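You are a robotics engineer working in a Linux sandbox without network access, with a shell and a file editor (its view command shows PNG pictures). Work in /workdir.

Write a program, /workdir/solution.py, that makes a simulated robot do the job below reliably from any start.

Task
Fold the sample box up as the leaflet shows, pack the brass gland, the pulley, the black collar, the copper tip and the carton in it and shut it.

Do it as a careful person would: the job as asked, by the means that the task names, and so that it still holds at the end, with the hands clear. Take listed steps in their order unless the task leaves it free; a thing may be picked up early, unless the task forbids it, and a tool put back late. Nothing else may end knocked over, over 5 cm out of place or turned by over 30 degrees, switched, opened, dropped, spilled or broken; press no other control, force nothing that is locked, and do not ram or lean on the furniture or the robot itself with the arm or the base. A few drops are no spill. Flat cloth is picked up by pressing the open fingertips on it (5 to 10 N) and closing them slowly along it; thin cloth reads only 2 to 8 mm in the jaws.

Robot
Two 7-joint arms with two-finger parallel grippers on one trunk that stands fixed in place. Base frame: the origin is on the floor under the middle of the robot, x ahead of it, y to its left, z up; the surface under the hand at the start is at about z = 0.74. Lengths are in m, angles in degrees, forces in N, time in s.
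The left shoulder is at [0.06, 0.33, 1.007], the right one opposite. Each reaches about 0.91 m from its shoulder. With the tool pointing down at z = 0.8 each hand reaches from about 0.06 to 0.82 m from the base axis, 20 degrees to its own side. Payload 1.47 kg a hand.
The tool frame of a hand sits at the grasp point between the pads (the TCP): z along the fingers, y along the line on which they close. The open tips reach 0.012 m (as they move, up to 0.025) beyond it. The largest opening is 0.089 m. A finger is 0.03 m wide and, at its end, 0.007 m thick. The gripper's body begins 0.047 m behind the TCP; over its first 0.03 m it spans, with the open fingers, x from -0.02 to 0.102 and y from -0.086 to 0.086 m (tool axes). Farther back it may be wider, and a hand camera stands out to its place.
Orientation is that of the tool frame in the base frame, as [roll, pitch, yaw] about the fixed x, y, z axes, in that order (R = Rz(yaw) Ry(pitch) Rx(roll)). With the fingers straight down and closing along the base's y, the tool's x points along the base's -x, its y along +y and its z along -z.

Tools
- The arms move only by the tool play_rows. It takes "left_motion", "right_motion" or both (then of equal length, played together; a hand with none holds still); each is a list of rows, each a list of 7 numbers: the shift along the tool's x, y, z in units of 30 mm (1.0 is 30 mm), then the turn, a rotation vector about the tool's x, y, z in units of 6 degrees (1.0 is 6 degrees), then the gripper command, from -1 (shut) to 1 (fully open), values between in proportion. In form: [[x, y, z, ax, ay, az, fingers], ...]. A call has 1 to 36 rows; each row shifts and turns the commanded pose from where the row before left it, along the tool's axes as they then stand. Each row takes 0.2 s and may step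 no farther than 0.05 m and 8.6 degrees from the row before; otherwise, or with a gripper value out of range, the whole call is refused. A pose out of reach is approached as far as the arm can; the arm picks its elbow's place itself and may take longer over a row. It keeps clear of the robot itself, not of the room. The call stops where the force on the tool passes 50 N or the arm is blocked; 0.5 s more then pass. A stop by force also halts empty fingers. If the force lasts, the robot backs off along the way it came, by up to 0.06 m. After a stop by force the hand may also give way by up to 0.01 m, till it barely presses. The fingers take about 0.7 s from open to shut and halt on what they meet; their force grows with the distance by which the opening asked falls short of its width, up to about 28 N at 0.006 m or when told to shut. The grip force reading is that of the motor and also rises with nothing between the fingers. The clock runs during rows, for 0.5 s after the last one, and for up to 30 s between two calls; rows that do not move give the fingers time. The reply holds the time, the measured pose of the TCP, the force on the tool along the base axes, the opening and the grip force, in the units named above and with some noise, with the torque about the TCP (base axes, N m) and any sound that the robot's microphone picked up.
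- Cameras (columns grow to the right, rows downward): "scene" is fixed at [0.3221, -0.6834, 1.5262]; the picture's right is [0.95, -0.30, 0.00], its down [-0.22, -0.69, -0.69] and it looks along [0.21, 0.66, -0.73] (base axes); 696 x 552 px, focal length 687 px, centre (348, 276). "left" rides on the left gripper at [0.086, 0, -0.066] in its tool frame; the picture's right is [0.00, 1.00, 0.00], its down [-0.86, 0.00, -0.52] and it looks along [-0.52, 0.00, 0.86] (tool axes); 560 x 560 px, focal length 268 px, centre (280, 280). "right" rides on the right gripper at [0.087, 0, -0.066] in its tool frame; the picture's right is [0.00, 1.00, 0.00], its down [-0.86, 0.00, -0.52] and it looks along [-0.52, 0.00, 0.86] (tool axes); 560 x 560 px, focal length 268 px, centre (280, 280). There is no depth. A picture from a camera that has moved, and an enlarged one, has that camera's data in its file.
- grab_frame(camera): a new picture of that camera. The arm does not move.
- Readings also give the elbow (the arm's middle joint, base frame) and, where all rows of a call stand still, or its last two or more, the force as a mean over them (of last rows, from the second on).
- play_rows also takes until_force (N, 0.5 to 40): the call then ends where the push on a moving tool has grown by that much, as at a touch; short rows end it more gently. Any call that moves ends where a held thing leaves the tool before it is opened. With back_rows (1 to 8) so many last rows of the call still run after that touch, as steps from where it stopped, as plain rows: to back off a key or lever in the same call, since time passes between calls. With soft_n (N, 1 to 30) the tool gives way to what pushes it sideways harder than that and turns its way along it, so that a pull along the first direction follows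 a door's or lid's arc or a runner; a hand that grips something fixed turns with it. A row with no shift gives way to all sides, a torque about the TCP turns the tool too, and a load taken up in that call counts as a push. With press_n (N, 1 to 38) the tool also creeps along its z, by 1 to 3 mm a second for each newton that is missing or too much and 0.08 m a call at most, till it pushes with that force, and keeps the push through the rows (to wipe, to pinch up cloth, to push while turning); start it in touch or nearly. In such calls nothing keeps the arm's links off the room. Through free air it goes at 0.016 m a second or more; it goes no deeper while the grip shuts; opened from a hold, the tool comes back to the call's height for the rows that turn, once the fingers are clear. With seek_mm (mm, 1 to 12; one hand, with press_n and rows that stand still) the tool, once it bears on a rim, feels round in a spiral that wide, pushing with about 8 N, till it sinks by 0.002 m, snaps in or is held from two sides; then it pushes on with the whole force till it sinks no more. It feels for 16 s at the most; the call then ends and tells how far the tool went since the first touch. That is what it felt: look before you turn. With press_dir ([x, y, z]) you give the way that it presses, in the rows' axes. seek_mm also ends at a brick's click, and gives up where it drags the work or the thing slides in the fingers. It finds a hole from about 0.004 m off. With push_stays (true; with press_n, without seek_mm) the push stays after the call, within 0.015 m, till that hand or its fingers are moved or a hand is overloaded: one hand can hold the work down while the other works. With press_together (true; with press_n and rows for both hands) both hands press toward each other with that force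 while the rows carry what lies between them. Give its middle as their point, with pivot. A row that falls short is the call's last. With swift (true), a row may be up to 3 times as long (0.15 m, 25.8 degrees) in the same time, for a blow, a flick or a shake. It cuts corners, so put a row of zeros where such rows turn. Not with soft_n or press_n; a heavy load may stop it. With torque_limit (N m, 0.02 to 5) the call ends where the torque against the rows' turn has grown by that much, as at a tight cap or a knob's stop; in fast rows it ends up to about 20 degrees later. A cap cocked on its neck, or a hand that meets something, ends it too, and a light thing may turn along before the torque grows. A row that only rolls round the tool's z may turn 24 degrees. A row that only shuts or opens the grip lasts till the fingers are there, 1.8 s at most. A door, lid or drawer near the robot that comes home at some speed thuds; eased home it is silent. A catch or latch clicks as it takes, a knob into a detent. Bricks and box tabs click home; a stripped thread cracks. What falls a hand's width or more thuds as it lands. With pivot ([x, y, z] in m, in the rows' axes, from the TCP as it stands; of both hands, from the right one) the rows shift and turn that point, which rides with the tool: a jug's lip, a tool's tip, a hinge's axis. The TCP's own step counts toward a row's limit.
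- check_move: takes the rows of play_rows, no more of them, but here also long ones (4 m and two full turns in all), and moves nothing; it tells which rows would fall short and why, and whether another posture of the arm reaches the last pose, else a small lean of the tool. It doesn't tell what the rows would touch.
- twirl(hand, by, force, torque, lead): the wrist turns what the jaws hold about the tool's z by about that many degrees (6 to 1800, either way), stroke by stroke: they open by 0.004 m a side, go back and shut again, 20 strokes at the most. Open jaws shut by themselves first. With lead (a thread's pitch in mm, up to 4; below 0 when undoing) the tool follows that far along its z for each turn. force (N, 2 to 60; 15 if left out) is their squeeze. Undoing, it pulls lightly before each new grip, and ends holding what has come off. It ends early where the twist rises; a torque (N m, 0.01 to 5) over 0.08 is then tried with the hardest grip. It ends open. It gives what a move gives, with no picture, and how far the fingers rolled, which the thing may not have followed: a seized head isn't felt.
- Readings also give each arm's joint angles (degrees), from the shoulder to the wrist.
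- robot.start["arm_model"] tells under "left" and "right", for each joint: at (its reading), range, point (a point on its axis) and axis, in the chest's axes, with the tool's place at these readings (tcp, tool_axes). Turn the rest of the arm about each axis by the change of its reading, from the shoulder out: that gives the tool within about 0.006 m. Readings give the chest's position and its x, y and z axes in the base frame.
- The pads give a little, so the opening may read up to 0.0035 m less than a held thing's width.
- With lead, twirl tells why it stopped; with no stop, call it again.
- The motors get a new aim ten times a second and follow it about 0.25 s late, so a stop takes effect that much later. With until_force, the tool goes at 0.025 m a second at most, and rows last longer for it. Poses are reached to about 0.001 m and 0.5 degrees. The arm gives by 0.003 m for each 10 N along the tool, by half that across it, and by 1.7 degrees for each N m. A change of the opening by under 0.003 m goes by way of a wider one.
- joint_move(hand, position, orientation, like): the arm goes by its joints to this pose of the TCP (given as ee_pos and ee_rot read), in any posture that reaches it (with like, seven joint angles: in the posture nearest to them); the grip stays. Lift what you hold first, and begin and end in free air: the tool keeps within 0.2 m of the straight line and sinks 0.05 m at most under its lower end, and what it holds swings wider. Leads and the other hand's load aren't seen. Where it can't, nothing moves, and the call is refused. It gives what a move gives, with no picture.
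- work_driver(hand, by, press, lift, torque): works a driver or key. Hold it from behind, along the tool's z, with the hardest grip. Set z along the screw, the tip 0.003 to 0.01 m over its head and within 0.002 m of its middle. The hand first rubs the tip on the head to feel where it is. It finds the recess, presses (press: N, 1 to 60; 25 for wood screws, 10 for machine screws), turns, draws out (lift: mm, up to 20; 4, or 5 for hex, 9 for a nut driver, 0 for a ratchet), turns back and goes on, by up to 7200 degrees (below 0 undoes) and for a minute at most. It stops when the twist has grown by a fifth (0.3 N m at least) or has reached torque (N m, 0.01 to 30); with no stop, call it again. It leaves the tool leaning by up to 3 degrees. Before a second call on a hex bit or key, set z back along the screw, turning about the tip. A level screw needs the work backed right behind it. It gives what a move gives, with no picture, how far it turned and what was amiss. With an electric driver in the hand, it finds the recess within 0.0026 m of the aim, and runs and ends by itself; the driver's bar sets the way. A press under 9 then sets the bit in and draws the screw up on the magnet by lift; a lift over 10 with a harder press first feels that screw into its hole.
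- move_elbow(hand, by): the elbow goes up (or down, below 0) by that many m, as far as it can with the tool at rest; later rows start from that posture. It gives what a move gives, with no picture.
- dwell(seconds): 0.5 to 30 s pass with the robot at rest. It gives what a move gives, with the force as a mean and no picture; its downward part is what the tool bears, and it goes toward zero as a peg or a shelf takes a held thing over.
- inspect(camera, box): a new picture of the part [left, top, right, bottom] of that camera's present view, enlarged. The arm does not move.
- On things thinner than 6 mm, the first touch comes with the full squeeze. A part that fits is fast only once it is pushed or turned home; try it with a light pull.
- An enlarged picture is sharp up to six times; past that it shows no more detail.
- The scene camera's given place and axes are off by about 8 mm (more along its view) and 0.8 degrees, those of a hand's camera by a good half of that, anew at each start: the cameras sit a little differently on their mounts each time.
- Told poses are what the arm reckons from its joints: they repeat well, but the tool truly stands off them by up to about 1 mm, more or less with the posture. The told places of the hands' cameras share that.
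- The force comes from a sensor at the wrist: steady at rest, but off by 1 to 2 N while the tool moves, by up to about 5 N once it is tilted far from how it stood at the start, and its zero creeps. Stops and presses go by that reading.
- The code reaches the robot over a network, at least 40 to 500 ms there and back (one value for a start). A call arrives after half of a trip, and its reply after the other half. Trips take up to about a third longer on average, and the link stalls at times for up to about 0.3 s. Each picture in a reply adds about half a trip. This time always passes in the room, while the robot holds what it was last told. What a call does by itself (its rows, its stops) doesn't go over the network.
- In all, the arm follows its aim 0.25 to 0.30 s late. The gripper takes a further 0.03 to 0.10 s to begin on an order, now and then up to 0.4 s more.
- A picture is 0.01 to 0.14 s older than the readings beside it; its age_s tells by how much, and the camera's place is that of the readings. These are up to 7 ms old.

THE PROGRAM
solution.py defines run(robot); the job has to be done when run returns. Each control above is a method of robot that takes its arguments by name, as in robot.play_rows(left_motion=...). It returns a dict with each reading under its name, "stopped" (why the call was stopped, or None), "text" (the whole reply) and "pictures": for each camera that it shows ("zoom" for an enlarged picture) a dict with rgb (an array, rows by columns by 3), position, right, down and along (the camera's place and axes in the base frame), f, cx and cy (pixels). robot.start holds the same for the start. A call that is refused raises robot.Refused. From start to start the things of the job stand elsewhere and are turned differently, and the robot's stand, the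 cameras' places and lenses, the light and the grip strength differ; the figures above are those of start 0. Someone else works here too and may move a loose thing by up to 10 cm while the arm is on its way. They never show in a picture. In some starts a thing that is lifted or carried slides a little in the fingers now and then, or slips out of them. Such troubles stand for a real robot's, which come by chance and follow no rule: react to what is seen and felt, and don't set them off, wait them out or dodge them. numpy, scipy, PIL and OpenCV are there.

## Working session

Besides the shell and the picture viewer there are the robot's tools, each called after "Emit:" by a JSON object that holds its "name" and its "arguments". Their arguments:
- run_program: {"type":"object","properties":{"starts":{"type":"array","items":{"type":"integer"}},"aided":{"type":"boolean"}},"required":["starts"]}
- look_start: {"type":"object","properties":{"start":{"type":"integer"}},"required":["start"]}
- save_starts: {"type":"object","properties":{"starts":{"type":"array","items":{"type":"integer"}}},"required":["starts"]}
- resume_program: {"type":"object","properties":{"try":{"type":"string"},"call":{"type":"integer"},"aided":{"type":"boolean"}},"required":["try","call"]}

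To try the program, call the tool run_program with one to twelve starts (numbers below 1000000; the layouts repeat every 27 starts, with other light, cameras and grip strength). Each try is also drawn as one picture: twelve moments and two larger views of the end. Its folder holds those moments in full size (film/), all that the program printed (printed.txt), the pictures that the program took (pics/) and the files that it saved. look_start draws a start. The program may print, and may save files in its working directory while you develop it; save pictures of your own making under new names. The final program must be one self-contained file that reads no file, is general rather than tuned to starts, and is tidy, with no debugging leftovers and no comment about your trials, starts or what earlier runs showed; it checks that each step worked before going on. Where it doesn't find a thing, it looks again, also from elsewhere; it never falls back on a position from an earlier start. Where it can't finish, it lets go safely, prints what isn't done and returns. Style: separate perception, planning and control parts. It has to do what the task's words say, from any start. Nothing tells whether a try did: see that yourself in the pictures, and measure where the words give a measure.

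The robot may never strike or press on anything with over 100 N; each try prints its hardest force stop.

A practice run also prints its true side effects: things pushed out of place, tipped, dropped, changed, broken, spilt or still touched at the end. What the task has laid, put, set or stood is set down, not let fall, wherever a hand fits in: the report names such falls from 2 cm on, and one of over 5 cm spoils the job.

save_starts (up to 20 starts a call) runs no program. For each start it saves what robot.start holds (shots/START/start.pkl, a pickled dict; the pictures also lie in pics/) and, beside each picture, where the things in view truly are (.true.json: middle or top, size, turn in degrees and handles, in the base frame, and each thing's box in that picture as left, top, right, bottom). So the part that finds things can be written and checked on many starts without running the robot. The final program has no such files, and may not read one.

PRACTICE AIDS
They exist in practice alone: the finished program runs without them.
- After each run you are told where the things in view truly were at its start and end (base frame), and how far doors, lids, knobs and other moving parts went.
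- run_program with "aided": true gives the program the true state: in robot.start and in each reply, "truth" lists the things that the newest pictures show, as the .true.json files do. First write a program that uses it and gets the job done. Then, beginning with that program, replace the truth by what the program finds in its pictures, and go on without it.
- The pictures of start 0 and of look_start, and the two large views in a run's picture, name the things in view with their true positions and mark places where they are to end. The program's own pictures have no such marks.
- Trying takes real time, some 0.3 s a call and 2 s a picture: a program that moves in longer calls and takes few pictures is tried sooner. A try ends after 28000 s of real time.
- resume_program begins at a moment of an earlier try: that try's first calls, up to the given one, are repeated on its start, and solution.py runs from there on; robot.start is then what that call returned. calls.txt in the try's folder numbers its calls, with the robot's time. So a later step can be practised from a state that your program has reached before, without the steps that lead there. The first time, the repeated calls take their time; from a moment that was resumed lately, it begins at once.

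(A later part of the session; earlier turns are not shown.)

```bash
cd /workdir; ls; wc -l src/*; cat src/6_job.py
```

```text
dev
keep
pics
runs
shots
solution.py
src
start0
tools
   90 src/1_base.py
   95 src/2_models.py
  318 src/3_perception.py
  515 src/4_planning.py
  270 src/5_control.py
  551 src/6_job.py
 1839 total
# ======================================================================================================
# The job
# ======================================================================================================

TRIES = 5
LOOKS = 4
STROKES = 8
CARRY_HEIGHT = 58
TRAVEL_HEIGHT = 150
LOCKED = 82
SHUT = 176


class Scene:
    """What is known of the table, the box and the parts, and the looks that keep it up to date."""

    def __init__(self, arms):
        self.arms = arms
        self.eyes = {hand: Eye() for hand in HANDS}
        self.table = self.box = None
        self.folds, self.parts = {}, {}
        self.springy = set()

    def view(self, hand):
        screens = [solid @ pose.axes.T + pose.tcp
                   for pose in map(self.arms.measured, HANDS) for solid in gripper_solids(pose.gap)]
        return View(self.arms.picture(hand), self.eyes[hand], screens)

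    def views_from(self, frame, pose_of):
        self.arms.travel(frame, **{hand: [pose_of(hand)] for hand in HANDS})
        return [self.view(hand) for hand in HANDS]

    def overview(self, aside=0):
        """Six views from high above the table."""
        self.arms.travel(ROOM, **{hand: [raised(Hand(self.arms, hand, ROOM).aim, 320)] for hand in HANDS})
        return [view for x, camera in ((550, U), (550, -U), (340, -U)) for view in self.views_from(
            ROOM, lambda hand: Pose(vec(x, (225 + aside) * SIGN[hand], 340), tool_axes(camera), 89))]

    def survey(self, aside):
        views = self.overview(aside)
        for eye in self.eyes.values():
            eye.learn_colours([view for view in views if view.eye is eye])
        rough = search_box(views, {})
        if rough is None:
            raise Trouble("the blank is not seen")
        self.box, fit = calibrate(views, rough, 4)
        self.table = find_table(views, self.box)
        if fit.agreement < 0.5 or self.table is None:
            raise Trouble("the blank and the table are not seen clearly")
        self.parts = {}
        for name in PARTS:
            self.spot(name, views)
        for name in PARTS:
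            if name not in self.parts:
                self.search(name)

    def calibrate_closely(self, u):
        views = [view for inward in (False, True)
                 for view in self.views_from(self.box, lambda hand: watch_pose(hand, u, inward))]
        self.locate_box(views)
        self.box, _ = calibrate(views, self.box, 2)

    def watch(self, u, creases=()):
        """Looks at the box from both sides: where it is, and how far these creases are folded."""
        inward = "back wall" not in self.folds
        self.locate_box(self.views_from(self.box, lambda hand: watch_pose(hand, u, inward)), creases)

    def locate_box(self, views, creases=()):
        yaws = self.box.yaw + (np.arange(-45, 46, 3) if self.folds else np.arange(0, 360, 3))
        if not self.fit(views, self.box, creases):
            if not self.fit(views, search_box(views, self.folds, yaws), creases):
                views = self.overview()
                if not self.fit(views, search_box(views, self.folds, yaws), creases):
                    raise Trouble("the box is not found")

    def fit(self, views, rough, creases):
        if rough is None:
            return False
        place, folds = fit_box(views, rough, self.folds, searches=(16, 8))[0], dict(self.folds)
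        for name in creases:
            folds[name] = measure_fold(views, place, folds, name)
        place, angles, fit = fit_box(views, place, folds, sorted(self.springy.union(creases)))
        if fit.agreement > 0.5 and fit.count > 40:
            self.box, self.folds = place._replace(yaw=wrap(place.yaw)), {**folds, **angles}
            return True
        return False

    def solids(self, without):
        """Everything on the table that a hand has to keep clear of."""
        return (standing_solids(self.table) + [self.box.to_base(solid) for solid in joined(box_solids(self.folds))]
                + self.other_parts(without))

    def other_parts(self, name):
        return [solid for other, place in self.parts.items() if other != name
                for solid in part_solids(other, place, self.floor(place))]

    def floor(self, place):
        """The height of what a part at this place stands on."""
        point = self.box.to_local(place.to_base(np.zeros(3)))
        flat = [solid for solid in joined(box_solids(self.folds)) if solid[:, 2].max() < 2 * CARD]
        return CARD if clearance(point, flat) <= 0 else 0.0

    def spot(self, name, views, near=None):
        """Finds a part in these views, anywhere on the table or near a place."""
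        grid = Grid.around(near.xy, 150) if near else Grid(150, 1000, -800, 800)
        others = [part_solids(other, place)[0] for other, place in self.parts.items() if other != name]
        place = search_part(views, name, grid, self.table, others)
        if place is None:
            return False
        view = min(views, key=lambda view: np.linalg.norm(view.position[:2] - place.xy))
        fitted, fit = fit_part(view, name, place, self.floor(place))
        self.parts[name] = fitted if fit.count > 8 and fit.agreement > 0.3 else place
        return True

    def search(self, name):
        """Looks for a part all over the table."""
        if not any(self.spot(name, self.overview(aside)) for aside in (0, 150, -60)):
            raise Trouble(f"the {name} is not found")

    def holds(self, name):
        return lies_in_box(name, self.parts[name], self.box)


class Job:
    def __init__(self, robot):
        self.arms = Arms(robot)
        self.scene = Scene(self.arms)
        self.stations = self.station = None
        self.packed = set()

    def steps(self):
        """The leaflet's steps in its order; the lid's wings and flap are creased while it still lies flat."""
        steps = [("find the blank and the parts", self.survey), ("make room to fold", self.make_room)]
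        steps += [(f"fold the {hand} side up", partial(self.fold_side, hand)) for hand in HANDS]
        steps += [(f"fold the {hand} ears in", partial(self.fold_ears, hand)) for hand in HANDS[::-1]]
        steps += [("raise the front wall", self.raise_front), ("lock the front wall", self.lock_front),
                  ("pull the box nearer", partial(self.drag_to, 1))]
        steps += [(f"crease the {hand} wing", partial(self.fold_wing, hand)) for hand in HANDS]
        steps += [("crease the flap", self.fold_flap), ("raise the back wall", self.raise_back),
                  ("set the box ready for packing", partial(self.drag_to, 2))]
        steps += [(f"pack the {name}", partial(self.pack, name)) for name in SLOTS]
        return steps + [("shut the lid", self.shut_lid)]

    def carry_out(self, title, step):
        """Runs a step until its own checks pass. Tells whether they did."""
        for _ in range(TRIES):
            try:
                self.unwind()
                step()
                return True
            except Exception as trouble:
                print(f"{title}: {trouble}")
                self.recover()
        return False

    def recover(self):
        """Lets go, takes the hands clear and looks at the box again."""
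        try:
            self.let_go()
            if self.station:
                self.watch(*self.scene.springy)
        except Exception as trouble:
            print(f"while taking the hands clear: {trouble}")

    def let_go(self):
        for hand in self.hands(ROOM):
            if self.arms.carrying and hand.aim.gap == 0 and hand.pose.gap > 20:
                hand.feel((3 - tip_of(hand.aim)[2]) * W, 3)
                self.arms.carrying = None
            if hand.aim.gap == 0 and hand.pose.gap > 1.5:
                hand.grip(hand.pose.gap + 14)
            hand.rise(TRAVEL_HEIGHT)
        self.arms.carrying = None

    def unwind(self):
        for hand in filter(self.arms.is_wound, HANDS):
            self.spread()
            self.arms.unwind(hand)

    def leave(self):
        self.let_go()
        self.spread()
        self.arms.travel(ROOM, **{hand: [rest_pose(hand)] for hand in HANDS})

    def hands(self, frame=None, first="left"):
        return [Hand(self.arms, name, frame or self.scene.box) for name in (first, OTHER[first])]

    def spread(self):
        """Lifts the hands and moves them apart, so that they can turn."""
        paths = {}
        for hand in self.hands(self.scene.box if self.station else ROOM):
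            s, above = SIGN[hand.name], raised(hand.aim, max(tip_of(hand.aim)[2], 135))
            paths[hand.name] = [above, shifted(above, s * V * max(130 - s * above.tcp[1], 0))]
        self.arms.travel(hand.frame, **paths)

    def watch(self, *creases):
        self.spread()
        self.scene.watch(self.station.watch_u, creases)

    def stand_by(self, **poses):
        """Takes each hand beside the box, high up, turned as for the pose it will go to."""
        self.arms.travel(self.scene.box, **{hand: [
            tip_pose((min(pose.tcp[0], 150), 130 * SIGN[hand], 130), pose.axes, pose.gap)]
            for hand, pose in poses.items()})

    def expect(self, crease, angle, least):
        """Looks whether a crease that was just folded has come to rest near that angle."""
        self.scene.folds[crease] = angle
        self.scene.springy.add(crease)
        self.watch(crease)
        if self.scene.folds[crease] < least:
            raise Trouble(f"the {crease} stands at {self.scene.folds[crease]:.0f} degrees only")

    # --- getting ready ------------------------------------------------------------------------------------

    def survey(self):
        self.scene.survey(0 if self.scene.box is None else 60)
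        self.stations = choose_stations(self.scene.table, self.scene.box)

    def make_room(self):
        scene, goal = self.scene, self.stations[0].place
        self.clear(work_area(self.stations) + swept_area(plan_slide(scene.box, goal, scene.table)))
        self.slide(goal)
        scene.calibrate_closely(self.stations[0].watch_u)
        self.station = self.stations[0]

    def clear(self, area):
        """Puts aside the parts that stand in the area, and those that only a leaning hand reaches."""
        scene = self.scene
        while True:
            grasps = {name: self.plan_grasp(name) for name, place in scene.parts.items()}
            due = [name for name, grasp in grasps.items() if grasp.lean or clearance(
                np.vstack(part_solids(name, scene.parts[name])), area) < 0]
            if not due:
                return
            name = max(due, key=lambda name: clearance(
                gripper_points(placed(ROOM, grasps[name].pose)), scene.solids(name)))
            self.park(name, area)

    def slide(self, goal):
        """Slides the flat blank to its place, stroke by stroke, under the shut fingertips of both hands."""
        scene = self.scene
        for _ in range(STROKES):
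            self.spread()
            x, y, _ = np.clip(scene.box.to_base(56 * U), (380, -120, 0), (540, 120, 0))
            scene.locate_box(scene.views_from(
                ROOM, lambda hand: Pose(vec(x, y + 130 * SIGN[hand], 230), tool_axes(U), 88)))
            if np.linalg.norm(scene.box.xy - goal.xy) < 8 and abs(scene.box.yaw) < 2.5:
                return
            way = plan_slide(scene.box, goal, scene.table)
            stroke = plan_stroke(way, scene.table)
            self.arms.play({name: [raised(poses[0], TABLE_Z + h) for h in (80, 38)] for name, poses in stroke.items()},
                           45, True)
            if self.arms.play({name: [shifted(poses[0], 3 * W)] for name, poses in stroke.items()}, until_force=4):
                raise Trouble("something lies on the blank")
            pressing = dict(press_n=18, press_dir=[0, 0, 1])
            self.arms.play({name: [self.arms.aim[name]] * 7 for name in HANDS}, **pressing)
            self.arms.play({name: [raised(pose, tip_of(self.arms.aim[name])[2]) for pose in poses]
                            for name, poses in stroke.items()}, 6, **pressing)
            self.arms.play({name: [shifted(self.arms.aim[name], 15 * W)] for name in HANDS})
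            scene.box = way[len(stroke["left"]) - 1]
        raise Trouble("the blank does not follow the fingers")

    def drag_to(self, stage):
        """Moves the box by its front wall."""
        goal = self.stations[stage].place
        if np.linalg.norm(self.scene.box.xy - goal.xy) > 8 or abs(self.scene.box.yaw) > 3:
            grip, hand = double_wall_grip(0, 20), self.hands()[1]
            self.arms.travel(self.scene.box, left=[shifted(watch_pose("left", 0), 150 * V)])
            hand.pinch(grip, 40, 3 * CARD)
            self.scene.box, hand = goal, Hand(self.arms, "right", goal)
            hand.move(grip, stride=20)
            hand.unpinch(40)
        self.station = self.stations[stage]
        self.watch()
        if np.linalg.norm(self.scene.box.xy - goal.xy) > 12:
            raise Trouble("the box has not come to its place")

    # --- folding ------------------------------------------------------------------------------------------

    def fold_panel(self, name, crease, camera, holding, limit, force):
        """One hand holds the card down, the other folds a panel over."""
        pusher, holder = self.hands(first=name.split()[0] if name != "flap" else "left")
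        self.stand_by(**{pusher.name: edge_pose(crease, camera), holder.name: holding})
        pusher.travel(raised(edge_pose(crease, camera), 110))
        angle = self.scene.folds.setdefault(name, 0)
        self.scene.springy.add(name)
        with holder.holding_down(holding, 28, crease.outward):
            pusher.fold_over(crease, camera, max(angle, 0), limit, force)

    def fold_side(self, hand):
        self.fold_panel(f"{hand} side", SIDE[hand], U, holder_pose(OTHER[hand], 0), 138, 20)
        self.scene.folds.update({f"{hand} front ear": -8, f"{hand} back ear": -8})
        self.expect(f"{hand} side", 78, 64)

    def fold_ears(self, side):
        hand, holder = self.hands(first=side)
        holding, folds = holder_pose(holder.name, 0), self.scene.folds
        self.stand_by(**{side: holding._replace(gap=48), holder.name: holding})
        with holder.holding_down(holding, 25):
            for end, ear in ((-1, f"{side} front ear"), (1, f"{side} back ear")):
                if folds[ear] < 85:
                    sweep, pinch, release = ear_poses(side, end, folds[f"{side} side"])
                    hand.travel(raised(sweep[0], 80), sweep[0])
                    hand.move(*sweep[1:], pinch)
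                    hand.shut_on(2 * CARD)
                    hand.move(release[0], *release)
                    folds[ear] = 92
        self.watch()

    def raise_front(self):
        """Creases the inner wall and then, gripping it, the front wall."""
        holder, hand = self.hands()
        folds = self.scene.folds
        self.stand_by(left=front_holder_pose(), right=edge_pose(INNER_WALL, -V))
        hand.travel(raised(edge_pose(INNER_WALL, -V), 110))
        self.scene.springy |= {"front wall", "inner wall"}
        folds.update({name: max(folds.get(name, 0), 0) for name in ("front wall", "inner wall")})
        with holder.holding_down(front_holder_pose(), 40, -U):
            if folds["inner wall"] < 15:
                hand.lift_edge(INNER_WALL, -V, folds["inner wall"])
            else:
                hand.travel(raised(shifted(inner_wall_push(24, 60), -14 * U), 80))
            hand.move(shifted(inner_wall_push(24, 60), -8 * U))
            hand.move(*[inner_wall_push(angle, 60 if angle < 60 else 50) for angle in range(24, 81, 8)])
            hand.move(*[inner_wall_grip(6, 78, gap) for gap in (40, 28, 16, 6, 0)])
            hand.shut_on(CARD)
            arc = [(6, 78), (20, 72), (40, 60), (60, 48), (74, 38), (84, 28)]
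            hand.move(*[inner_wall_grip(*angles) for angles in arc + [(70, 34), (46, 38)]], stride=6)
            hand.unpinch(30, 40)
        folds.update({"wall top": 7, "inner wall": 36})
        self.expect("front wall", 36, 15)

    def lock_front(self):
        folds = self.scene.folds
        if folds["front wall"] < LOCKED:
            self.roll_front_over()
        folds.update({"wall top": 86, "inner wall": 94, "left side": 90, "right side": 90})
        self.expect("front wall", 90, LOCKED)
        folds.update({"front wall": 90, "inner wall": 94, "left side": 90, "right side": 90})
        self.scene.springy.clear()

    def roll_front_over(self):
        """One hand holds both sides upright, the other rolls the front wall over their ears."""
        holder, hand = self.hands()
        folds, holding = self.scene.folds, [ears_press(angle) for angle in (76, 80, 85, 90)]
        tipping, rolling = roll_over_poses(hanging_low=folds["wall top"] > 15)
        self.stand_by(left=holding[0], right=tipping[0])
        hand.travel(raised(tipping[0], 110))
        holder.travel(raised(holding[0], 110), raised(holding[0], 60))
        holder.move(*holding, stride=2.5)
        self.arms.clicks = 0
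        try:
            hand.travel(tipping[0])
            hand.move(*tipping[1:], stride=6)
            folds.update({"front wall": 50, "wall top": 30, "inner wall": 76})
            hand.move(*rolling, double_wall_grip(-15, 16), stride=2.5)
            if not 2.5 * CARD < hand.squeeze() < 6 * CARD:
                raise Trouble("the inner wall has not come down")
            holder.move(shifted(holder.aim, 30 * W))
            holder.travel(raised(holder.aim, 85), shifted(raised(latch_pose(), 85), (90, 50, 0)))
            self.press_tabs_home()
        finally:
            hand.unpinch(76)

    def press_tabs_home(self):
        """While one hand pinches the double wall and eases off, the other presses on its top."""
        frame = self.scene.box
        outer_face = tip_of(self.hands()[1].pose, -U)[0]
        self.scene.box = Place(*frame.to_base((outer_face - DOUBLE_WALL_U + 1.5 * CARD) * U)[:2], frame.yaw)
        presser, hand = self.hands()
        for _ in range(TRIES):
            with presser.holding_down(latch_pose(), 35, height=48):
                for gap in (6, 7, 7.5, 8, 8.5, 9):
                    hand.move(*[hand.aim._replace(gap=gap)] * 4)
                    if self.arms.clicks >= 2:
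                        hand.grip(13)
                        return
                    if hand.grip(0) > 4 * CARD:
                        break
        raise Trouble("the tabs do not click into their slots")

    def fold_wing(self, hand):
        self.fold_panel(f"{hand} wing", WING[hand], U, holder_pose(OTHER[hand], 190), 140, 25)
        self.expect(f"{hand} wing", 91, 82)

    def fold_flap(self):
        """The flap is creased less than the wings: its spring against the front wall will hold the lid shut."""
        self.fold_panel("flap", FLAP, V, flap_holder_pose(), 118, 0)
        self.expect("flap", 57, 40)

    def raise_back(self):
        hand, holder = self.hands()
        holding = side_grip(holder.name, -32, 18, -U, -8)
        self.stand_by(**{hand.name: wing_grip(hand.name, 0), holder.name: holding})
        holder.pinch(holding, 40, CARD)
        hand.pinch(wing_grip(hand.name, 0), 40, CARD)
        hand.move(*[wing_grip(hand.name, angle) for angle in [*range(5, 96, 5), *range(90, 39, -10)]])
        hand.unpinch()
        holder.unpinch()
        self.station = self.station._replace(watch_u=0)
        self.expect("back wall", 31, 20)

    # --- moving the parts ---------------------------------------------------------------------------------

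    def work_alone(self, name):
        """Gives this hand the table: the other one goes to its rest."""
        hand, other = self.hands(ROOM, name)
        if np.linalg.norm(other.aim.tcp - rest_pose(other.name).tcp) > 10:
            other.travel(raised(other.aim, max(tip_of(other.aim)[2], TRAVEL_HEIGHT)), rest_pose(other.name))
        hand.rise(TRAVEL_HEIGHT)
        return hand

    def plan_grasp(self, name):
        place = self.scene.parts[name]
        return plan_grasp(name, place, self.scene.floor(place), self.scene.solids(name))

    def approach(self, name):
        """Looks at a part from just above until it is where it was thought to be. Gives the grasp for it."""
        scene, part = self.scene, PARTS[name]
        for _ in range(LOOKS):
            grasp, believed = self.plan_grasp(name), scene.parts[name]
            hand, pose = self.work_alone(grasp.hand), grasp.pose._replace(gap=grasp.opening)
            hand.travel(raised(pose, TRAVEL_HEIGHT), raised(pose, 75))
            if not scene.spot(name, [scene.view(hand.name)], believed):
                scene.search(name)
            found = scene.parts[name]
            roll = wrap(found.yaw - believed.yaw, part.period) if part.period else 0
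            if np.linalg.norm(found.xy - believed.xy) < 6 and abs(roll) < 10:
                return grasp._replace(
                    pose=Pose(pose.tcp + (*(found.xy - believed.xy), 0), turn(W, roll) @ pose.axes, pose.gap))
        raise Trouble(f"the {name} is not seen steadily")

    def pick(self, name, grasp):
        """Lifts a part. Gives the pose in which the hand would hold it on the table."""
        hand, pose, part = Hand(self.arms, grasp.hand, ROOM), grasp.pose, PARTS[name]
        floor = self.scene.floor(self.scene.parts[name])
        hand.move(raised(pose, 55))
        if hand.move(pose, until_force=4) and hand.pose.tcp[2] > pose.tcp[2] + 3:
            raise Trouble(f"the fingers touch something beside the {name}")
        if not part.width - 5 < hand.grip(0) < part.width + 7:
            raise Trouble(f"the {name} is not in the fingers")
        self.arms.carrying = name
        hand.move(shifted(hand.aim, (CARRY_HEIGHT - floor) * W), stride=20)
        return shifted(pose, -floor * W, 0)

    def put_down(self, hand, name, way, pose):
        """Carries the part along a way and lowers it till it stands."""
        try:
            hand.travel(*[raised(p, CARRY_HEIGHT + GRIP_HEIGHT[name])._replace(gap=0)
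                          for p in [hand.aim, *way, pose]])
            if hand.pose.gap < PARTS[name].width - 5:
                raise Slipped(f"the {name} left the fingers")
            height = np.inf
            while hand.move(shifted(pose, -5 * W, 0), until_force=2.5) and hand.pose.tcp[2] < height - 1.5:
                height = hand.pose.tcp[2]
                if height < pose.tcp[2] + 2:
                    break
        finally:
            self.scene.parts[name] = Place(*hand.frame.to_base(tip_of(hand.pose))[:2],
                                           hand.frame.yaw + lean_and_heading(hand.pose.axes)[1])
        if hand.pose.tcp[2] > pose.tcp[2] + 10:
            return False
        self.arms.carrying = None
        hand.grip(hand.pose.gap + 7)
        hand.move(shifted(hand.aim, 30 * W), stride=15)
        hand.rise(100)
        return True

    def set_aside(self, hand, name, pose, area):
        scene, start = self.scene, tip_of(pose)[:2]
        spot = parking_spot(hand, start, scene.table, area, scene.other_parts(name))
        if not self.put_down(Hand(self.arms, hand, ROOM), name, [], shifted(pose, (*(spot - start), 0))):
            raise Trouble(f"something is in the way of the {name}")

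    def park(self, name, area):
        grasp = self.approach(name)
        self.set_aside(grasp.hand, name, self.pick(name, grasp), area)

    def put_in(self, name):
        """Takes a part into the box from the side, clear of the lid. One that has slid into it is set down anew."""
        scene, grasp = self.scene, self.approach(name)
        if scene.holds(name) and grasp.room < 1:
            return
        hand, pose = Hand(self.arms, grasp.hand, scene.box), plan_packing(grasp.hand, name, scene.box,
                                                                          scene.other_parts(name))
        self.pick(name, grasp)
        if not self.put_down(hand, name, way_into_box(hand.aim, pose), pose):
            on_table = seen_from(ROOM, placed(scene.box, shifted(pose, -CARD * W)))
            self.set_aside(hand.name, name, on_table, work_area([self.station]))
            raise Trouble(f"the {name} does not go down into the box")

    def pack(self, name):
        """Packs this part, and again any earlier one that is no longer seen in the box."""
        scene, due = self.scene, list(SLOTS)[:list(SLOTS).index(name) + 1]
        for part in due:
            if part not in self.packed:
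                self.put_in(part)
                self.packed.add(part)
        self.watch()
        self.work_alone("left")
        self.arms.travel(scene.box, left=[look_in_pose()])
        view = scene.view("left")
        for part in due:
            if not scene.spot(part, [view], scene.parts[part]) or not scene.holds(part):
                self.packed.remove(part)
        if len(self.packed) < len(due):
            raise Trouble("not seen in the box: " + ", ".join(part for part in due if part not in self.packed))

    # --- shutting -----------------------------------------------------------------------------------------

    def shut_lid(self):
        self.watch()
        pusher, holder = self.hands()
        folds = self.scene.folds
        if folds["back wall"] + folds.setdefault("lid", 0) > SHUT:
            return
        back, start = folds["back wall"], min(folds["back wall"] + folds["lid"], 120)
        way = [lid_push(np.interp(angle, (start, start + 69), (back, 89)), angle) for angle in np.arange(start, 137, 5)]
        holding, backstop = side_grip(holder.name, -25, 35, U, -45), backstop_pose()
        self.stand_by(left=way[0], right=holding)
        holder.pinch(holding, 30, CARD)
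        pusher.travel(raised(pusher.aim, 190), raised(shifted(way[0], 22 * U), 190), shifted(way[0], 14 * U))
        self.scene.springy.add("lid")
        pusher.move(*way)
        holder.unpinch(20, 50)
        holder.travel(tip_pose((-40, -170, 90), tool_axes(U, -U, 20), 30), shifted(backstop, (25, -160, 45)),
                      shifted(backstop, (25, 0, 6)))
        holder.move(backstop, stride=10)
        pusher.move(*[lid_push(89, angle) for angle in (142, 148, 155)])
        for pose in tuck_poses():
            pusher.move(pose, pose)
            if np.linalg.norm(pusher.force) > 20:
                raise Trouble("the lid does not go down")
        pusher.move(shifted(pusher.aim, 15 * W), stride=8)
        pusher.rise(135)
        holder.travel(shifted(holder.aim, 25 * U), shifted(backstop, (25, -130, 45)))
        folds.update({"back wall": 88, "flap": 90, "left wing": 90, "right wing": 90})
        self.scene.springy = {"back wall"}
        self.expect("lid", 92, 0)
        if self.scene.folds["back wall"] + self.scene.folds["lid"] < SHUT:
            raise Trouble("the lid has sprung up again")


def run(robot):
    job = Job(robot)
    left_to_do = job.steps()
    while left_to_do and job.carry_out(*left_to_do[0]):
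        left_to_do.pop(0)
    job.carry_out("take the hands clear", job.leave)
    print("Not done: " + "; ".join(title for title, _ in left_to_do) if left_to_do else "The box is packed and shut.")
```

```bash
cd /workdir; cat src/4_planning.py
```

```text
# ======================================================================================================
# Planning: poses for the folds (box frame), places for the box, grasps and places for the parts
# ======================================================================================================

Pose = namedtuple("Pose", "tcp axes gap")
Crease = namedtuple("Crease", "hinge outward length")
Slot = namedtuple("Slot", "u v closing")
Grasp = namedtuple("Grasp", "hand pose opening lean room")

SIDE = {hand: Crease(vec(0, 86.6 * s, 1.5), s * V, 44.6) for hand, s in SIGN.items()}
WING = {hand: Crease(vec(190, 81.6 * s, 1.5), s * V, 36.9) for hand, s in SIGN.items()}
FLAP = Crease(vec(242.6, 0, 1.5), U, 35.5)
INNER_WALL = Crease(vec(-117.4, 0, 1.5), -U, 45.8)
BACK_HINGE = vec(69.2, 0, 1.5)
DOUBLE_WALL_U = -65.8
PRESS_POINTS = np.array([(u, s * v, CARD) for s in (1, -1) for u, v in ((-138, 40), (-40, 106), (40, 106), (180, 45))])

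# In packing order: each slot leaves room for the fingers between the walls and the parts already there.
SLOTS = {"pulley": Slot(-28, -20, 86), "carton": Slot(27, 30, 63), "black collar": Slot(-2, -57, 13),
         "brass gland": Slot(25, -29, 119), "copper tip": Slot(-22, 36, 87)}
GRIP_HEIGHT = {"pulley": 7, "carton": 7, "black collar": 6, "brass gland": 4.5, "copper tip": 9}


def bearing(angle):
    return vec(cos(angle), sin(angle), 0)


def tool_axes(camera, toward=U, lean=0.0):
    """Fingers down, the camera on the given side, the wrist leaning `toward` a side."""
    return turn(np.cross(W, toward), lean) @ np.column_stack([camera, np.cross(camera, W), -W])


def tip_pose(point, axes, gap, finger=None):
    """Puts the middle between the fingertips at a point, or else the tip of the pad on the side `finger`."""
    aside = 0 if finger is None else np.sign(axes[:, 1] @ finger) * gap / 2
    return Pose(np.asarray(point, float) - axes @ (0, aside, fingertip_reach(gap)), axes, gap)


def tip_of(pose, finger=None):
    return pose.tcp - tip_pose((0, 0, 0), pose.axes, pose.gap, finger).tcp


def shifted(pose, shift, gap=None):
    return Pose(pose.tcp + shift, pose.axes, pose.gap if gap is None else gap)


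def raised(pose, height):
    """The same pose with the fingertips at that height."""
    return shifted(pose, (height - tip_of(pose)[2]) * W)


def placed(frame, pose):
    return Pose(frame.to_base(pose.tcp), frame.axes @ pose.axes, pose.gap)


def seen_from(frame, pose):
    return Pose(frame.to_local(pose.tcp), frame.axes.T @ pose.axes, pose.gap)


def pinch_pose(point, axes, thickness=CARD):
    return tip_pose(point, axes, thickness)._replace(gap=0)


def spanning_pose(near, far, camera):
    """One fingertip at each of two points that lie one behind the other along u."""
    across = far - near
    return tip_pose((near + far) / 2, tool_axes(camera, -U, heading(across[::2])), np.linalg.norm(across))


def rest_pose(hand):
    return Pose(vec(330, 330 * SIGN[hand], 200), tool_axes(U), 60)


def upright_arm_pose(hand):
    return Pose(vec(520, 300 * SIGN[hand], 340), tool_axes(U), 60)


def watch_pose(hand, u, inward=True):
    """With the camera turned inward, it is nearly above the creases at the hand's side of the box."""
    s = SIGN[hand]
    return Pose(vec(u, s * (150 if inward else 115), 140), tool_axes(-s * V if inward else s * V), 88)


def holding_pose(u, v, camera, toward, lean):
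    """Shut fingertips just over the card, ready to press it on the table."""
    axes = tool_axes(camera, toward, lean)
    return tip_pose((u, v, CARD + 3 + np.abs(axes[2, :2]) @ (15, 5.5)), axes, 0)


def holder_pose(hand, u):
    return holding_pose(u, 50 * SIGN[hand], U, SIGN[hand] * V, 12)


def edge_pose(crease, camera, angle=0.0):
    """One pad on the table, a little beyond a panel's free edge."""
    point = (crease.hinge + (crease.length * cos(angle) + 7) * crease.outward) * (1, 1, 0)
    return tip_pose(point, tool_axes(camera, crease.outward, 6), 60, crease.outward)


def pad_push(crease, camera, angle, gap=None):
    """One pad behind a panel that stands at that angle."""
    lean, depth = np.interp(angle, (90, 135), (6, 16)), crease.length / 4.5
    axes = tool_axes(camera, crease.outward, lean)
    along, behind = (crease.outward * cos(a) + W * sin(a) for a in (angle, angle - 90))
    point = crease.hinge + CARD / 2 * behind + crease.length * along + depth * (
        axes[:, 2] if angle < 90 - lean else -along)
    return tip_pose(point, axes, gap or np.interp(angle, (50, 100), (60, 26)), crease.outward)


def ear_poses(hand, end, side_angle):
    """The sweep that turns an ear (end -1: front, 1: back) flat on its side wall, the pinch and the release."""
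    s, lean = SIGN[hand], 0.7 * (90 - side_angle)
    axes = tool_axes(U, s * V, lean)
    up, inward, outward = -axes[:, 2], vec(0, -s * cos(lean), sin(lean)), end * U
    hinge = vec(65.6 * end, 86.6 * s, 1.5) + 24 * up

    def behind_ear(angle, distance=CARD / 2):
        pad = 36 * sin(angle) - distance * cos(angle) - np.interp(angle, (70, 100), (17, 0))
        gap = 48 if angle < 110 else min(48, pad + 9)
        return tip_pose(hinge + outward * (36 * cos(angle) + distance * sin(angle) + 15) + inward * (pad - gap / 2),
                        axes, gap)
    sweep = [behind_ear(0, 14)] + [behind_ear(angle) for angle in range(0, 166, 15)]
    release = tip_pose(hinge - 20 * outward + 8 * inward, axes, 30)
    return sweep, pinch_pose(hinge - 20 * outward + 2.6 * inward, axes, 8), [release, shifted(release, 52 * up)]


def inner_wall_point(front, bend, distance):
    """A point in the inner wall, with the front wall raised by `front` and the inner wall bent on by `bend`."""
    def way(angle):
        return vec(-cos(angle), 0, sin(angle))
    return vec(-69.1, -15, 1.5) + 44.9 * way(front) + 6.8 * way(front + bend / 4) + distance * way(front + bend)


def inner_wall_push(bend, gap):
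    """One pad behind the inner wall's free edge."""
    axes = tool_axes(-V, -U, 6)
    return tip_pose(inner_wall_point(bend / 16, bend, 42.4) - CARD / 2 * U + 11 * axes[:, 2], axes, gap, -U)


def inner_wall_grip(front, bend, gap=0):
    """The fingers round the inner wall; while they are open, the outer pad lies on it."""
    axes = tool_axes(-V, -U, 90 - front - bend)
    point = inner_wall_point(front, bend, 20)
    return tip_pose(point - CARD / 2 * U, axes, gap, -U) if gap else pinch_pose(point, axes)


def ears_press(side_angle):
    """A fingertip on the upper edge of each back ear, with the sides at that angle."""
    v, w = 86.6 - 45.5 * sin(side_angle) + 35.9 * cos(side_angle), 45.5 * cos(side_angle) + 35.9 * sin(side_angle)
    return tip_pose((63, 0, w), tool_axes(U), min(2 * v - 12, 89))


def roll_pose(front, top, bend, height):
    """One fingertip on the inner wall, the other at that height on the front wall."""
    def way(angle):
        return vec(-cos(angle), 0, sin(angle))
    foot, inner = vec(-69.1, -15, 1.5), front + top + bend
    on_inner = foot + 44.9 * way(front) + 6.8 * way(front + top) + 30 * way(inner) + CARD / 2 * way(inner - 90)
    return spanning_pose(foot + height * way(front) + CARD / 2 * way(front - 90), on_inner, -V)


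def roll_over_poses(hanging_low):
    """The back of a finger tips the inner wall over, and its tip draws both walls on. The inner wall gets steeper
    only as the front wall rises: lying on the ears, it would drag them along."""
    landing = (-71, 52, 26) if hanging_low else (-64, 63, 26)
    tipping = [(-146, 58, 12), (-100, 69, 20), (-77, 68, 26), landing, (-55, 51, 24)]
    rolling = [(79, 14, 107, 29), (84, 14, 113, 24), (88, 16, 121, 20), (90, 35, 118, 18), (90, 55, 112, 16)]
    return ([tip_pose((u, -15, w), tool_axes(-V, -U, lean), 46, U) for u, w, lean in tipping],
            [roll_pose(*values) for values in rolling])


def double_wall_grip(v, height):
    return pinch_pose((DOUBLE_WALL_U, v, height), tool_axes(-V), 3 * CARD)


def front_holder_pose():
    return holding_pose(40, 40, U, vec(0.4, 1, 0), 16)


def flap_holder_pose():
    return holding_pose(145, 0, -U, -U, 25)


def latch_pose():
    return tip_pose((DOUBLE_WALL_U + 4, 60, 60), tool_axes(U, V, 35), 0)


def side_grip(hand, u, height, camera, lean):
    """The fingers on the side wall, which they hold upright; the wrist leans toward the lid."""
    return pinch_pose((u, 86.8 * SIGN[hand], height), tool_axes(camera, U, lean))


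def tipping_grip(hand, angle):
    """The fingers on a side wall, with the tray tipped by that angle toward the lid."""
    grip, bend = side_grip(hand, 32, 24, -U, -28), turn(V, angle)
    return Pose(BACK_HINGE + bend @ (grip.tcp - BACK_HINGE), bend @ grip.axes, 0)


def lid_press(pose, angle):
    """A pose on the lid, moved along the arc of its far fingertip edge till the lid stands at that angle."""
    far = tip_of(pose) * (1, 0, 0) + 15 * U - BACK_HINGE * U
    return shifted(pose, turn(-V, angle) @ far - far)


def wing_grip(hand, angle):
    """The fingers on a wing, with the back wall and the lid raised by that angle."""
    bend = turn(-V, angle)
    return pinch_pose(BACK_HINGE + bend @ (vec(178, 81.6 * SIGN[hand], 14) - BACK_HINGE),
                      bend @ tool_axes(U, U, 25))


def lid_point(back, lid, distance):
    """A point on the lid's outer face; both angles count from the table."""
    def way(angle):
        return vec(cos(angle), 0, sin(angle))
    return BACK_HINGE + 45.1 * way(back) + distance * way(lid) + CARD / 2 * way(lid - 90)


def lid_push(back, angle):
    """The far pad behind the lid."""
    lean = np.interp(angle, (110, 150), (6, 0))
    axes = tool_axes(V, U, lean)
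    if angle < 90 - lean:
        point = lid_point(back, angle, 129) + 14 * axes[:, 2]
    else:
        point = lid_point(back, angle, np.interp(angle, (100, 150), (115, 92)))
    return tip_pose(point, axes, np.interp(angle, (90, 125), (70, 88)), U)


def tuck_pose(lid, flap, along_lid, along_flap):
    """One fingertip on the lid, the other behind the flap."""
    on_lid = lid_point(87, lid, along_lid)
    on_flap = lid_point(87, lid, 128.3) + turn(-V, lid) @ (CARD / 2 * W + turn(-V, flap) @ (along_flap, 0, -CARD / 2))
    return spanning_pose(on_flap, on_lid, V)


def tuck_poses():
    """The flap is bent in and led behind the front wall; then one fingertip alone takes the lid down."""
    tuck = [(155, 50, 97, 24), (155, 70, 92, 24), (155, 90, 88, 24), (156, 110, 85, 24), (161, 112, 85, 24),
            (165, 110, 85, 22), (168, 106, 85, 20)]
    down = [(168.5, 14, 50), (169, 12, 56), (170, 10, 63), (171, 8, 72), (174, 8, 75), (178, 8, 75), (183, 8, 75)]
    return [tuck_pose(*values) for values in tuck] + [
        tip_pose(lid_point(87, lid, 85), tool_axes(V, -U, lean), gap, U) for lid, lean, gap in down]


def backstop_pose():
    """Both fingertips behind the back wall."""
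    axes = tool_axes(U, U, 14)
    return tip_pose(vec(72.5, -10, 24) + 15 * axes[:, 0], axes, 70)


def slot_pose(name, slot, side=90):
    return tip_pose((slot.u, slot.v, CARD + GRIP_HEIGHT[name]), tool_axes(bearing(slot.closing + side)),
                    PARTS[name].width)


def look_in_pose():
    return Pose(vec(-60, 0, 125), tool_axes(U), 80)


# --- reach and room -----------------------------------------------------------------------------------

def shoulder(hand):
    return vec(60, 330 * SIGN[hand], 1007)


def wrist_offset(hand, pose):
    return pose.tcp - 247 * pose.axes[:, 2] - shoulder(hand)


def reach_margin(hand, pose):
    x, y, z = wrist_offset(hand, pose).T
    return 640 - np.hypot(np.hypot(x, y) - 76, z)


def lean_and_heading(axes):
    """Splits tool axes into a lean (a level rotation vector) and the side of the camera before leaning."""
    axis = np.cross(W, -axes[:, 2])
    lean = axis / max(np.linalg.norm(axis), 1e-9) * np.degrees(np.arccos(np.clip(-axes[2, 2], -1, 1)))
    return lean, heading(Rotation.from_rotvec(-np.radians(lean)).apply(axes[:, 0]))


def twist(hand, pose):
    """About how far the last joint is from its middle: it is there with the camera away from the shoulder."""
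    return wrap(lean_and_heading(pose.axes)[1] - heading(wrist_offset(hand, pose)))


def gripper_points(pose):
    tip, half = fingertip_reach(pose.gap), pose.gap / 2
    profile = [(0, 0), (6, 0), (13, 9), (20, 20), (26, 30), (29, 35), (32, 40), (44, 58), (44, 70)]
    points = [(x, s * (half + y), tip - z) for x in (-15, 0, 15) for s in (-1, 1) for y, z in profile]
    points += itertools.product((-50, 45, 104), (-16, 16), (-60, -95))
    points += itertools.product((-42, 42), (-50, 50), (-47, -150, -250))
    return np.array(points, float) @ pose.axes.T + pose.tcp


def distances(points, solid):
    """How far points are at least from a solid, taken as an upright prism; below zero inside it."""
    outline = cv2.convexHull(solid[:, :2].astype(np.float32))[:, 0].astype(float)
    sides = np.roll(outline, -1, axis=0) - outline
    normals = sides[:, ::-1] * (1, -1) / np.maximum(np.linalg.norm(sides, axis=1, keepdims=True), 1e-9)
    beside = (points[..., :2] @ normals.T - (outline * normals).sum(1)).max(-1)
    return np.maximum(beside, points[..., 2] - solid[:, 2].max())


def clearance(points, solids):
    return min((distances(points, solid).min() for solid in solids), default=999.0)


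def standing_solids(table):
    return [ROOM.to_base(prism(outline, 0, 300)) for outline in table.obstacles]


def rim_of(points, spacing):
    """Points on the table all round the hull of the given ones."""
    corners = cv2.convexHull(np.array(points, np.float32)[:, :2].copy())[:, 0]
    return np.array([(*(a + (b - a) * t), 0) for a, b in zip(corners, np.roll(corners, -1, axis=0))
                     for t in np.arange(0, 1, spacing / max(np.linalg.norm(b - a), spacing))])


def blank_rim():
    return rim_of(np.vstack(joined(box_solids({}))), 25)


# --- where the box is worked on -----------------------------------------------------------------------

Station = namedtuple("Station", "place watch_u area")


def choose_place(table, poses, card, least_x, wanted):
    """The place for the box, near the wanted one, at which these poses are in reach and clear of obstacles."""
    points = np.vstack([card] + [gripper_points(pose) for _, pose in poses])
    obstacles = standing_solids(table)

    def merit(place):
        reach = min(reach_margin(hand, placed(place, pose)) for hand, pose in poses)
        room = clearance(place.to_base(points), obstacles)
        return (min(reach, 20) + 3 * min(reach - 3, 0) + min(room, 35) + 3 * min(room - 5, 0)
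                - 0.05 * np.linalg.norm(place.xy - wanted))
    return max((Place(least_x + dx, y, 0.0) for dx in range(0, 121, 10) for y in range(-80, 221, 10)), key=merit)


def choose_stations(table, blank):
    """Places for three stages: the walls; the lid's flaps, with the box near enough to reach them; packing."""
    def both(make):
        return [(hand, make(hand)) for hand in HANDS]
    poses = both(lambda h: edge_pose(SIDE[h], U)) + both(lambda h: holder_pose(h, 0))
    poses += both(lambda h: ear_poses(h, 1, 80)[0][0]) + both(lambda h: watch_pose(h, 30))
    poses += both(lambda h: watch_pose(h, 30, False)) + [("right", inner_wall_grip(90, 30))]
    least_x = max(440, table.near + 180)
    walls = choose_place(table, poses, blank_rim(), least_x, (least_x, np.clip(blank.y, 0, 100)))

    poses = both(lambda h: edge_pose(WING[h], U)) + both(lambda h: holder_pose(h, 190))
    poses += both(lambda h: watch_pose(h, 110)) + [("left", edge_pose(FLAP, V)), ("left", wing_grip("left", 0))]
    least_x = max(370, table.near + 75)
    flaps = choose_place(table, poses, blank_rim(), max(330, table.near - 20), (least_x, walls.y))

    poses = both(lambda h: tip_pose((27, -57 if h == "left" else 36, 10), tool_axes(U), 40))
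    poses += [("left", shifted(lid_push(30, 30), (22, 0, 70))), ("right", shifted(backstop_pose(), 25 * U))]
    packing = choose_place(table, poses, np.zeros((1, 3)), least_x, flaps.xy)
    return [Station(walls, 30, rectangle(-215, 150, -185, 185) + rectangle(150, 295, -135, 135)),
            Station(flaps, 110, rectangle(-110, 240, -165, 165) + rectangle(240, 325, -80, 80)),
            Station(packing, 0, rectangle(-110, 260, -130, 130))]


def work_area(stations):
    """Solids over the part of the table on which the box and the hands round it will move."""
    areas = [station.place.to_base(prism(station.area, 0, 100)) for station in stations]
    return [np.vstack(pair) for pair in zip(areas, areas[1:] or areas)]


def swept_area(way):
    areas = [place.to_base(blank_rim() + 100 * W) for place in way]
    return [np.vstack(pair) for pair in zip(areas, areas[1:])]


def press_pairs(place, table):
    """Which of the PRESS_POINTS the left hand (rows) and the right hand (columns) can press at the same time."""
    points = place.to_base(PRESS_POINTS)
    free = points[:, 0] > max(table.near + 15, 240)
    for solid in standing_solids(table):
        free &= distances(points + 45 * U, solid) > 85
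    left, right = (free & (reach_margin(hand, tip_pose(points + 80 * W, DOWN, 0)) > 5) for hand in HANDS)
    apart = points[:, None] - points
    return left[:, None] & right & (apart[..., 1] > 110) & (np.linalg.norm(apart, axis=-1) > 200)


def plan_stroke(way, table):
    """The poses through which both hands, pressing on the blank, take it as far along its way as they can."""
    lasting = np.cumprod([press_pairs(place, table) for place in way], axis=0).sum(0)
    way = way[:lasting.max()]
    if len(way) < 2:
        raise Trouble("the hands do not reach the blank together")
    middle = way[len(way) // 2]
    y = middle.to_base(PRESS_POINTS)[:, 1]
    pair = np.unravel_index(np.argmax(1000 * lasting + y[:, None] - y), lasting.shape)
    return {hand: [placed(place, tip_pose(PRESS_POINTS[k], tool_axes(bearing(-middle.yaw)), 0)) for place in way]
            for hand, k in zip(HANDS, pair)}


def plan_slide(box, goal, table):
    """The places that the blank passes: it is turned on the way or, if need be, aside."""
    def way(via, angle):
        def at(middle, yaw):
            return Place(*(middle - 56 * bearing(yaw)[:2]), yaw)
        keys = [(*place.to_base(56 * U)[:2], box.yaw + a) for place, a in ((box, 0), (goal, angle))]
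        if via is not None:
            keys[1:1] = [(*via, box.yaw), (*via, box.yaw + angle)]
        keys, places = np.array(keys), [box]
        for a, b in zip(keys, keys[1:]):
            count = int(max(np.linalg.norm((b - a)[:2]) / 40, abs(b - a)[2] / 12)) + 1
            places += [at(key[:2], key[2]) for key in np.linspace(a, b, count + 1)[1:]]
        return places

    def cost(places):
        rims = np.array([place.to_base(rim) for place in places])
        cramped = sum(np.maximum(25 - distances(rims, solid).min(1), 0).sum() for solid in standing_solids(table))
        overhang = np.maximum(table.near - rims[..., 0].min(1), 0).max()
        unreached = sum(not (a & b).any() for a, b in itertools.pairwise(press_pairs(p, table) for p in places))
        return 10 * (cramped + 50 * unreached + max(190 - rims[..., 0].min(), 0)) + overhang + 3 * len(places)
    rim, angle = blank_rim(), wrap(goal.yaw - box.yaw)
    vias = [None] + list(itertools.product(table.near + np.arange(100, 301, 40), range(-160, 281, 40)))
    angles = [angle] if abs(angle) < 120 else [angle, angle - 360 * np.sign(angle)]
    return min((way(via, a) for via in vias for a in angles), key=cost)


# --- the parts ----------------------------------------------------------------------------------------

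def plan_grasp(name, place, floor, solids, hands=HANDS):
    """The grasp with most room round the fingers; the hand leans toward its shoulder only to reach far out."""
    part = PARTS[name]
    point = vec(place.x, place.y, floor + GRIP_HEIGHT[name])

    def grasps():
        for hand, angle in itertools.product(hands, place.yaw + np.arange(0, 360, part.period or 15)):
            for lean in range(0, 28, 3):
                axes = tool_axes(bearing(angle), shoulder(hand) - point, lean)
                pose = tip_pose(point + max(15 * abs(axes[2, 0]) - 3, 0) * W, axes, part.width)
                if reach_margin(hand, placed(ROOM, shifted(pose, 70 * W))) > 4:
                    break
            for opening in (part.width + 24, part.width + 12):
                room = clearance(gripper_points(placed(ROOM, pose._replace(gap=opening))), solids)
                yield Grasp(hand, pose, opening, lean, room)

    def merit(grasp):
        pose = placed(ROOM, grasp.pose)
        reach = reach_margin(grasp.hand, pose)
        return (min(grasp.room, 12) + 0.3 * (grasp.opening - part.width)
                + 0.02 * SIGN[grasp.hand] * place.y + min(reach - 20, 0) - 100 * abs(pose.axes[2, 1])
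                - 0.01 * abs(twist(grasp.hand, pose)) - max(abs(twist(grasp.hand, pose)) - 150, 0))
    return max(grasps(), key=merit)


def fence(u0, u1, v):
    """Solids as high as the walls, all round a rectangle of the box's floor."""
    return [prism(rectangle(*sides), 0, 47) for sides in (
        (-999, u0, -999, 999), (u1, 999, -999, 999), (-999, 999, v, 999), (-999, 999, -999, -v))]


WALLS = fence(-60.8, 64.2, 85)
FREE_FLOOR = fence(-55, 64, 79)


def lies_in_box(name, place, box):
    """Whether the part stands clear of where the lid's flap and wings go."""
    return clearance(box.to_local(np.vstack(part_solids(name, place))), FREE_FLOOR) > -2


def choose_slot(name, solids):
    """The part's own slot or, if something is in its way, the nearest place with room for it and the fingers."""
    part, own = PARTS[name], SLOTS[name]

    def room(spots, closing):
        pose = slot_pose(name, Slot(0, 0, closing))._replace(gap=part.width + 7)
        body = rim_of(part.outline, 8) @ turn(W, closing + 90).T + CARD * W
        return np.min([distances(spots[:, None] + points, solid).min(1) for points, limits in (
            (body, FREE_FLOOR), (gripper_points(pose), WALLS)) for solid in limits + solids], axis=0)
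    if room(vec(own.u, own.v, 0)[None], own.closing)[0] > -1:
        return own
    spots = np.array(list(itertools.product(range(-42, 51, 4), range(-66, 67, 4), [0])))
    closings = own.closing + np.arange(-90, 90, 15)
    merits = np.array([np.minimum(room(spots, closing), 2.5) - 0.003 * abs(closing - own.closing)
                       for closing in closings]) - 0.02 * np.linalg.norm(spots[:, :2] - own[:2], axis=1)
    turned, spot = np.unravel_index(np.argmax(merits), merits.shape)
    return Slot(*spots[spot, :2], closings[turned])


def plan_packing(hand, name, box, solids):
    """The hand with a part at its place in the box, with the camera on the side that twists the wrist less."""
    slot = choose_slot(name, [box.to_local(solid) for solid in solids])
    return min((slot_pose(name, slot, side) for side in (90, -90)), key=lambda pose: abs(twist(hand, placed(box, pose))))


def way_into_box(start, goal):
    """From beside or behind the lid, the way leads along the box's side first."""
    u, v, _ = start.tcp
    if abs(v) < 90 and u < 90:
        return []
    return [start._replace(tcp=vec(u, np.sign(v) * max(abs(v), 190), 0)),
            goal._replace(tcp=vec(goal.tcp[0], np.sign(v) * 170, 0))]


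def parking_spot(hand, start, table, keep_free, others):
    """The nearest spot, easy for this hand to reach, that is clear of the work and of other things."""
    grid = Grid(max(table.near + 50, 280), table.far - 60, table.right + 50, table.left - 50, 10)
    points = grid.points(0).reshape(-1, 3)
    cost = 0.3 * np.linalg.norm(points[:, :2] - start, axis=1)
    for solids, room in ((keep_free, 45), (others, 75), (standing_solids(table), 130)):
        for solid in solids:
            cost += 5 * np.maximum(room - distances(points, solid), 0)
    cost += 5 * np.maximum(np.linalg.norm((points - shoulder(hand))[:, :2], axis=1) - 600, 0)
    cost += 5 * np.maximum(-SIGN[hand] * points[:, 1], 0)
    return points[np.argmin(cost), :2]
```

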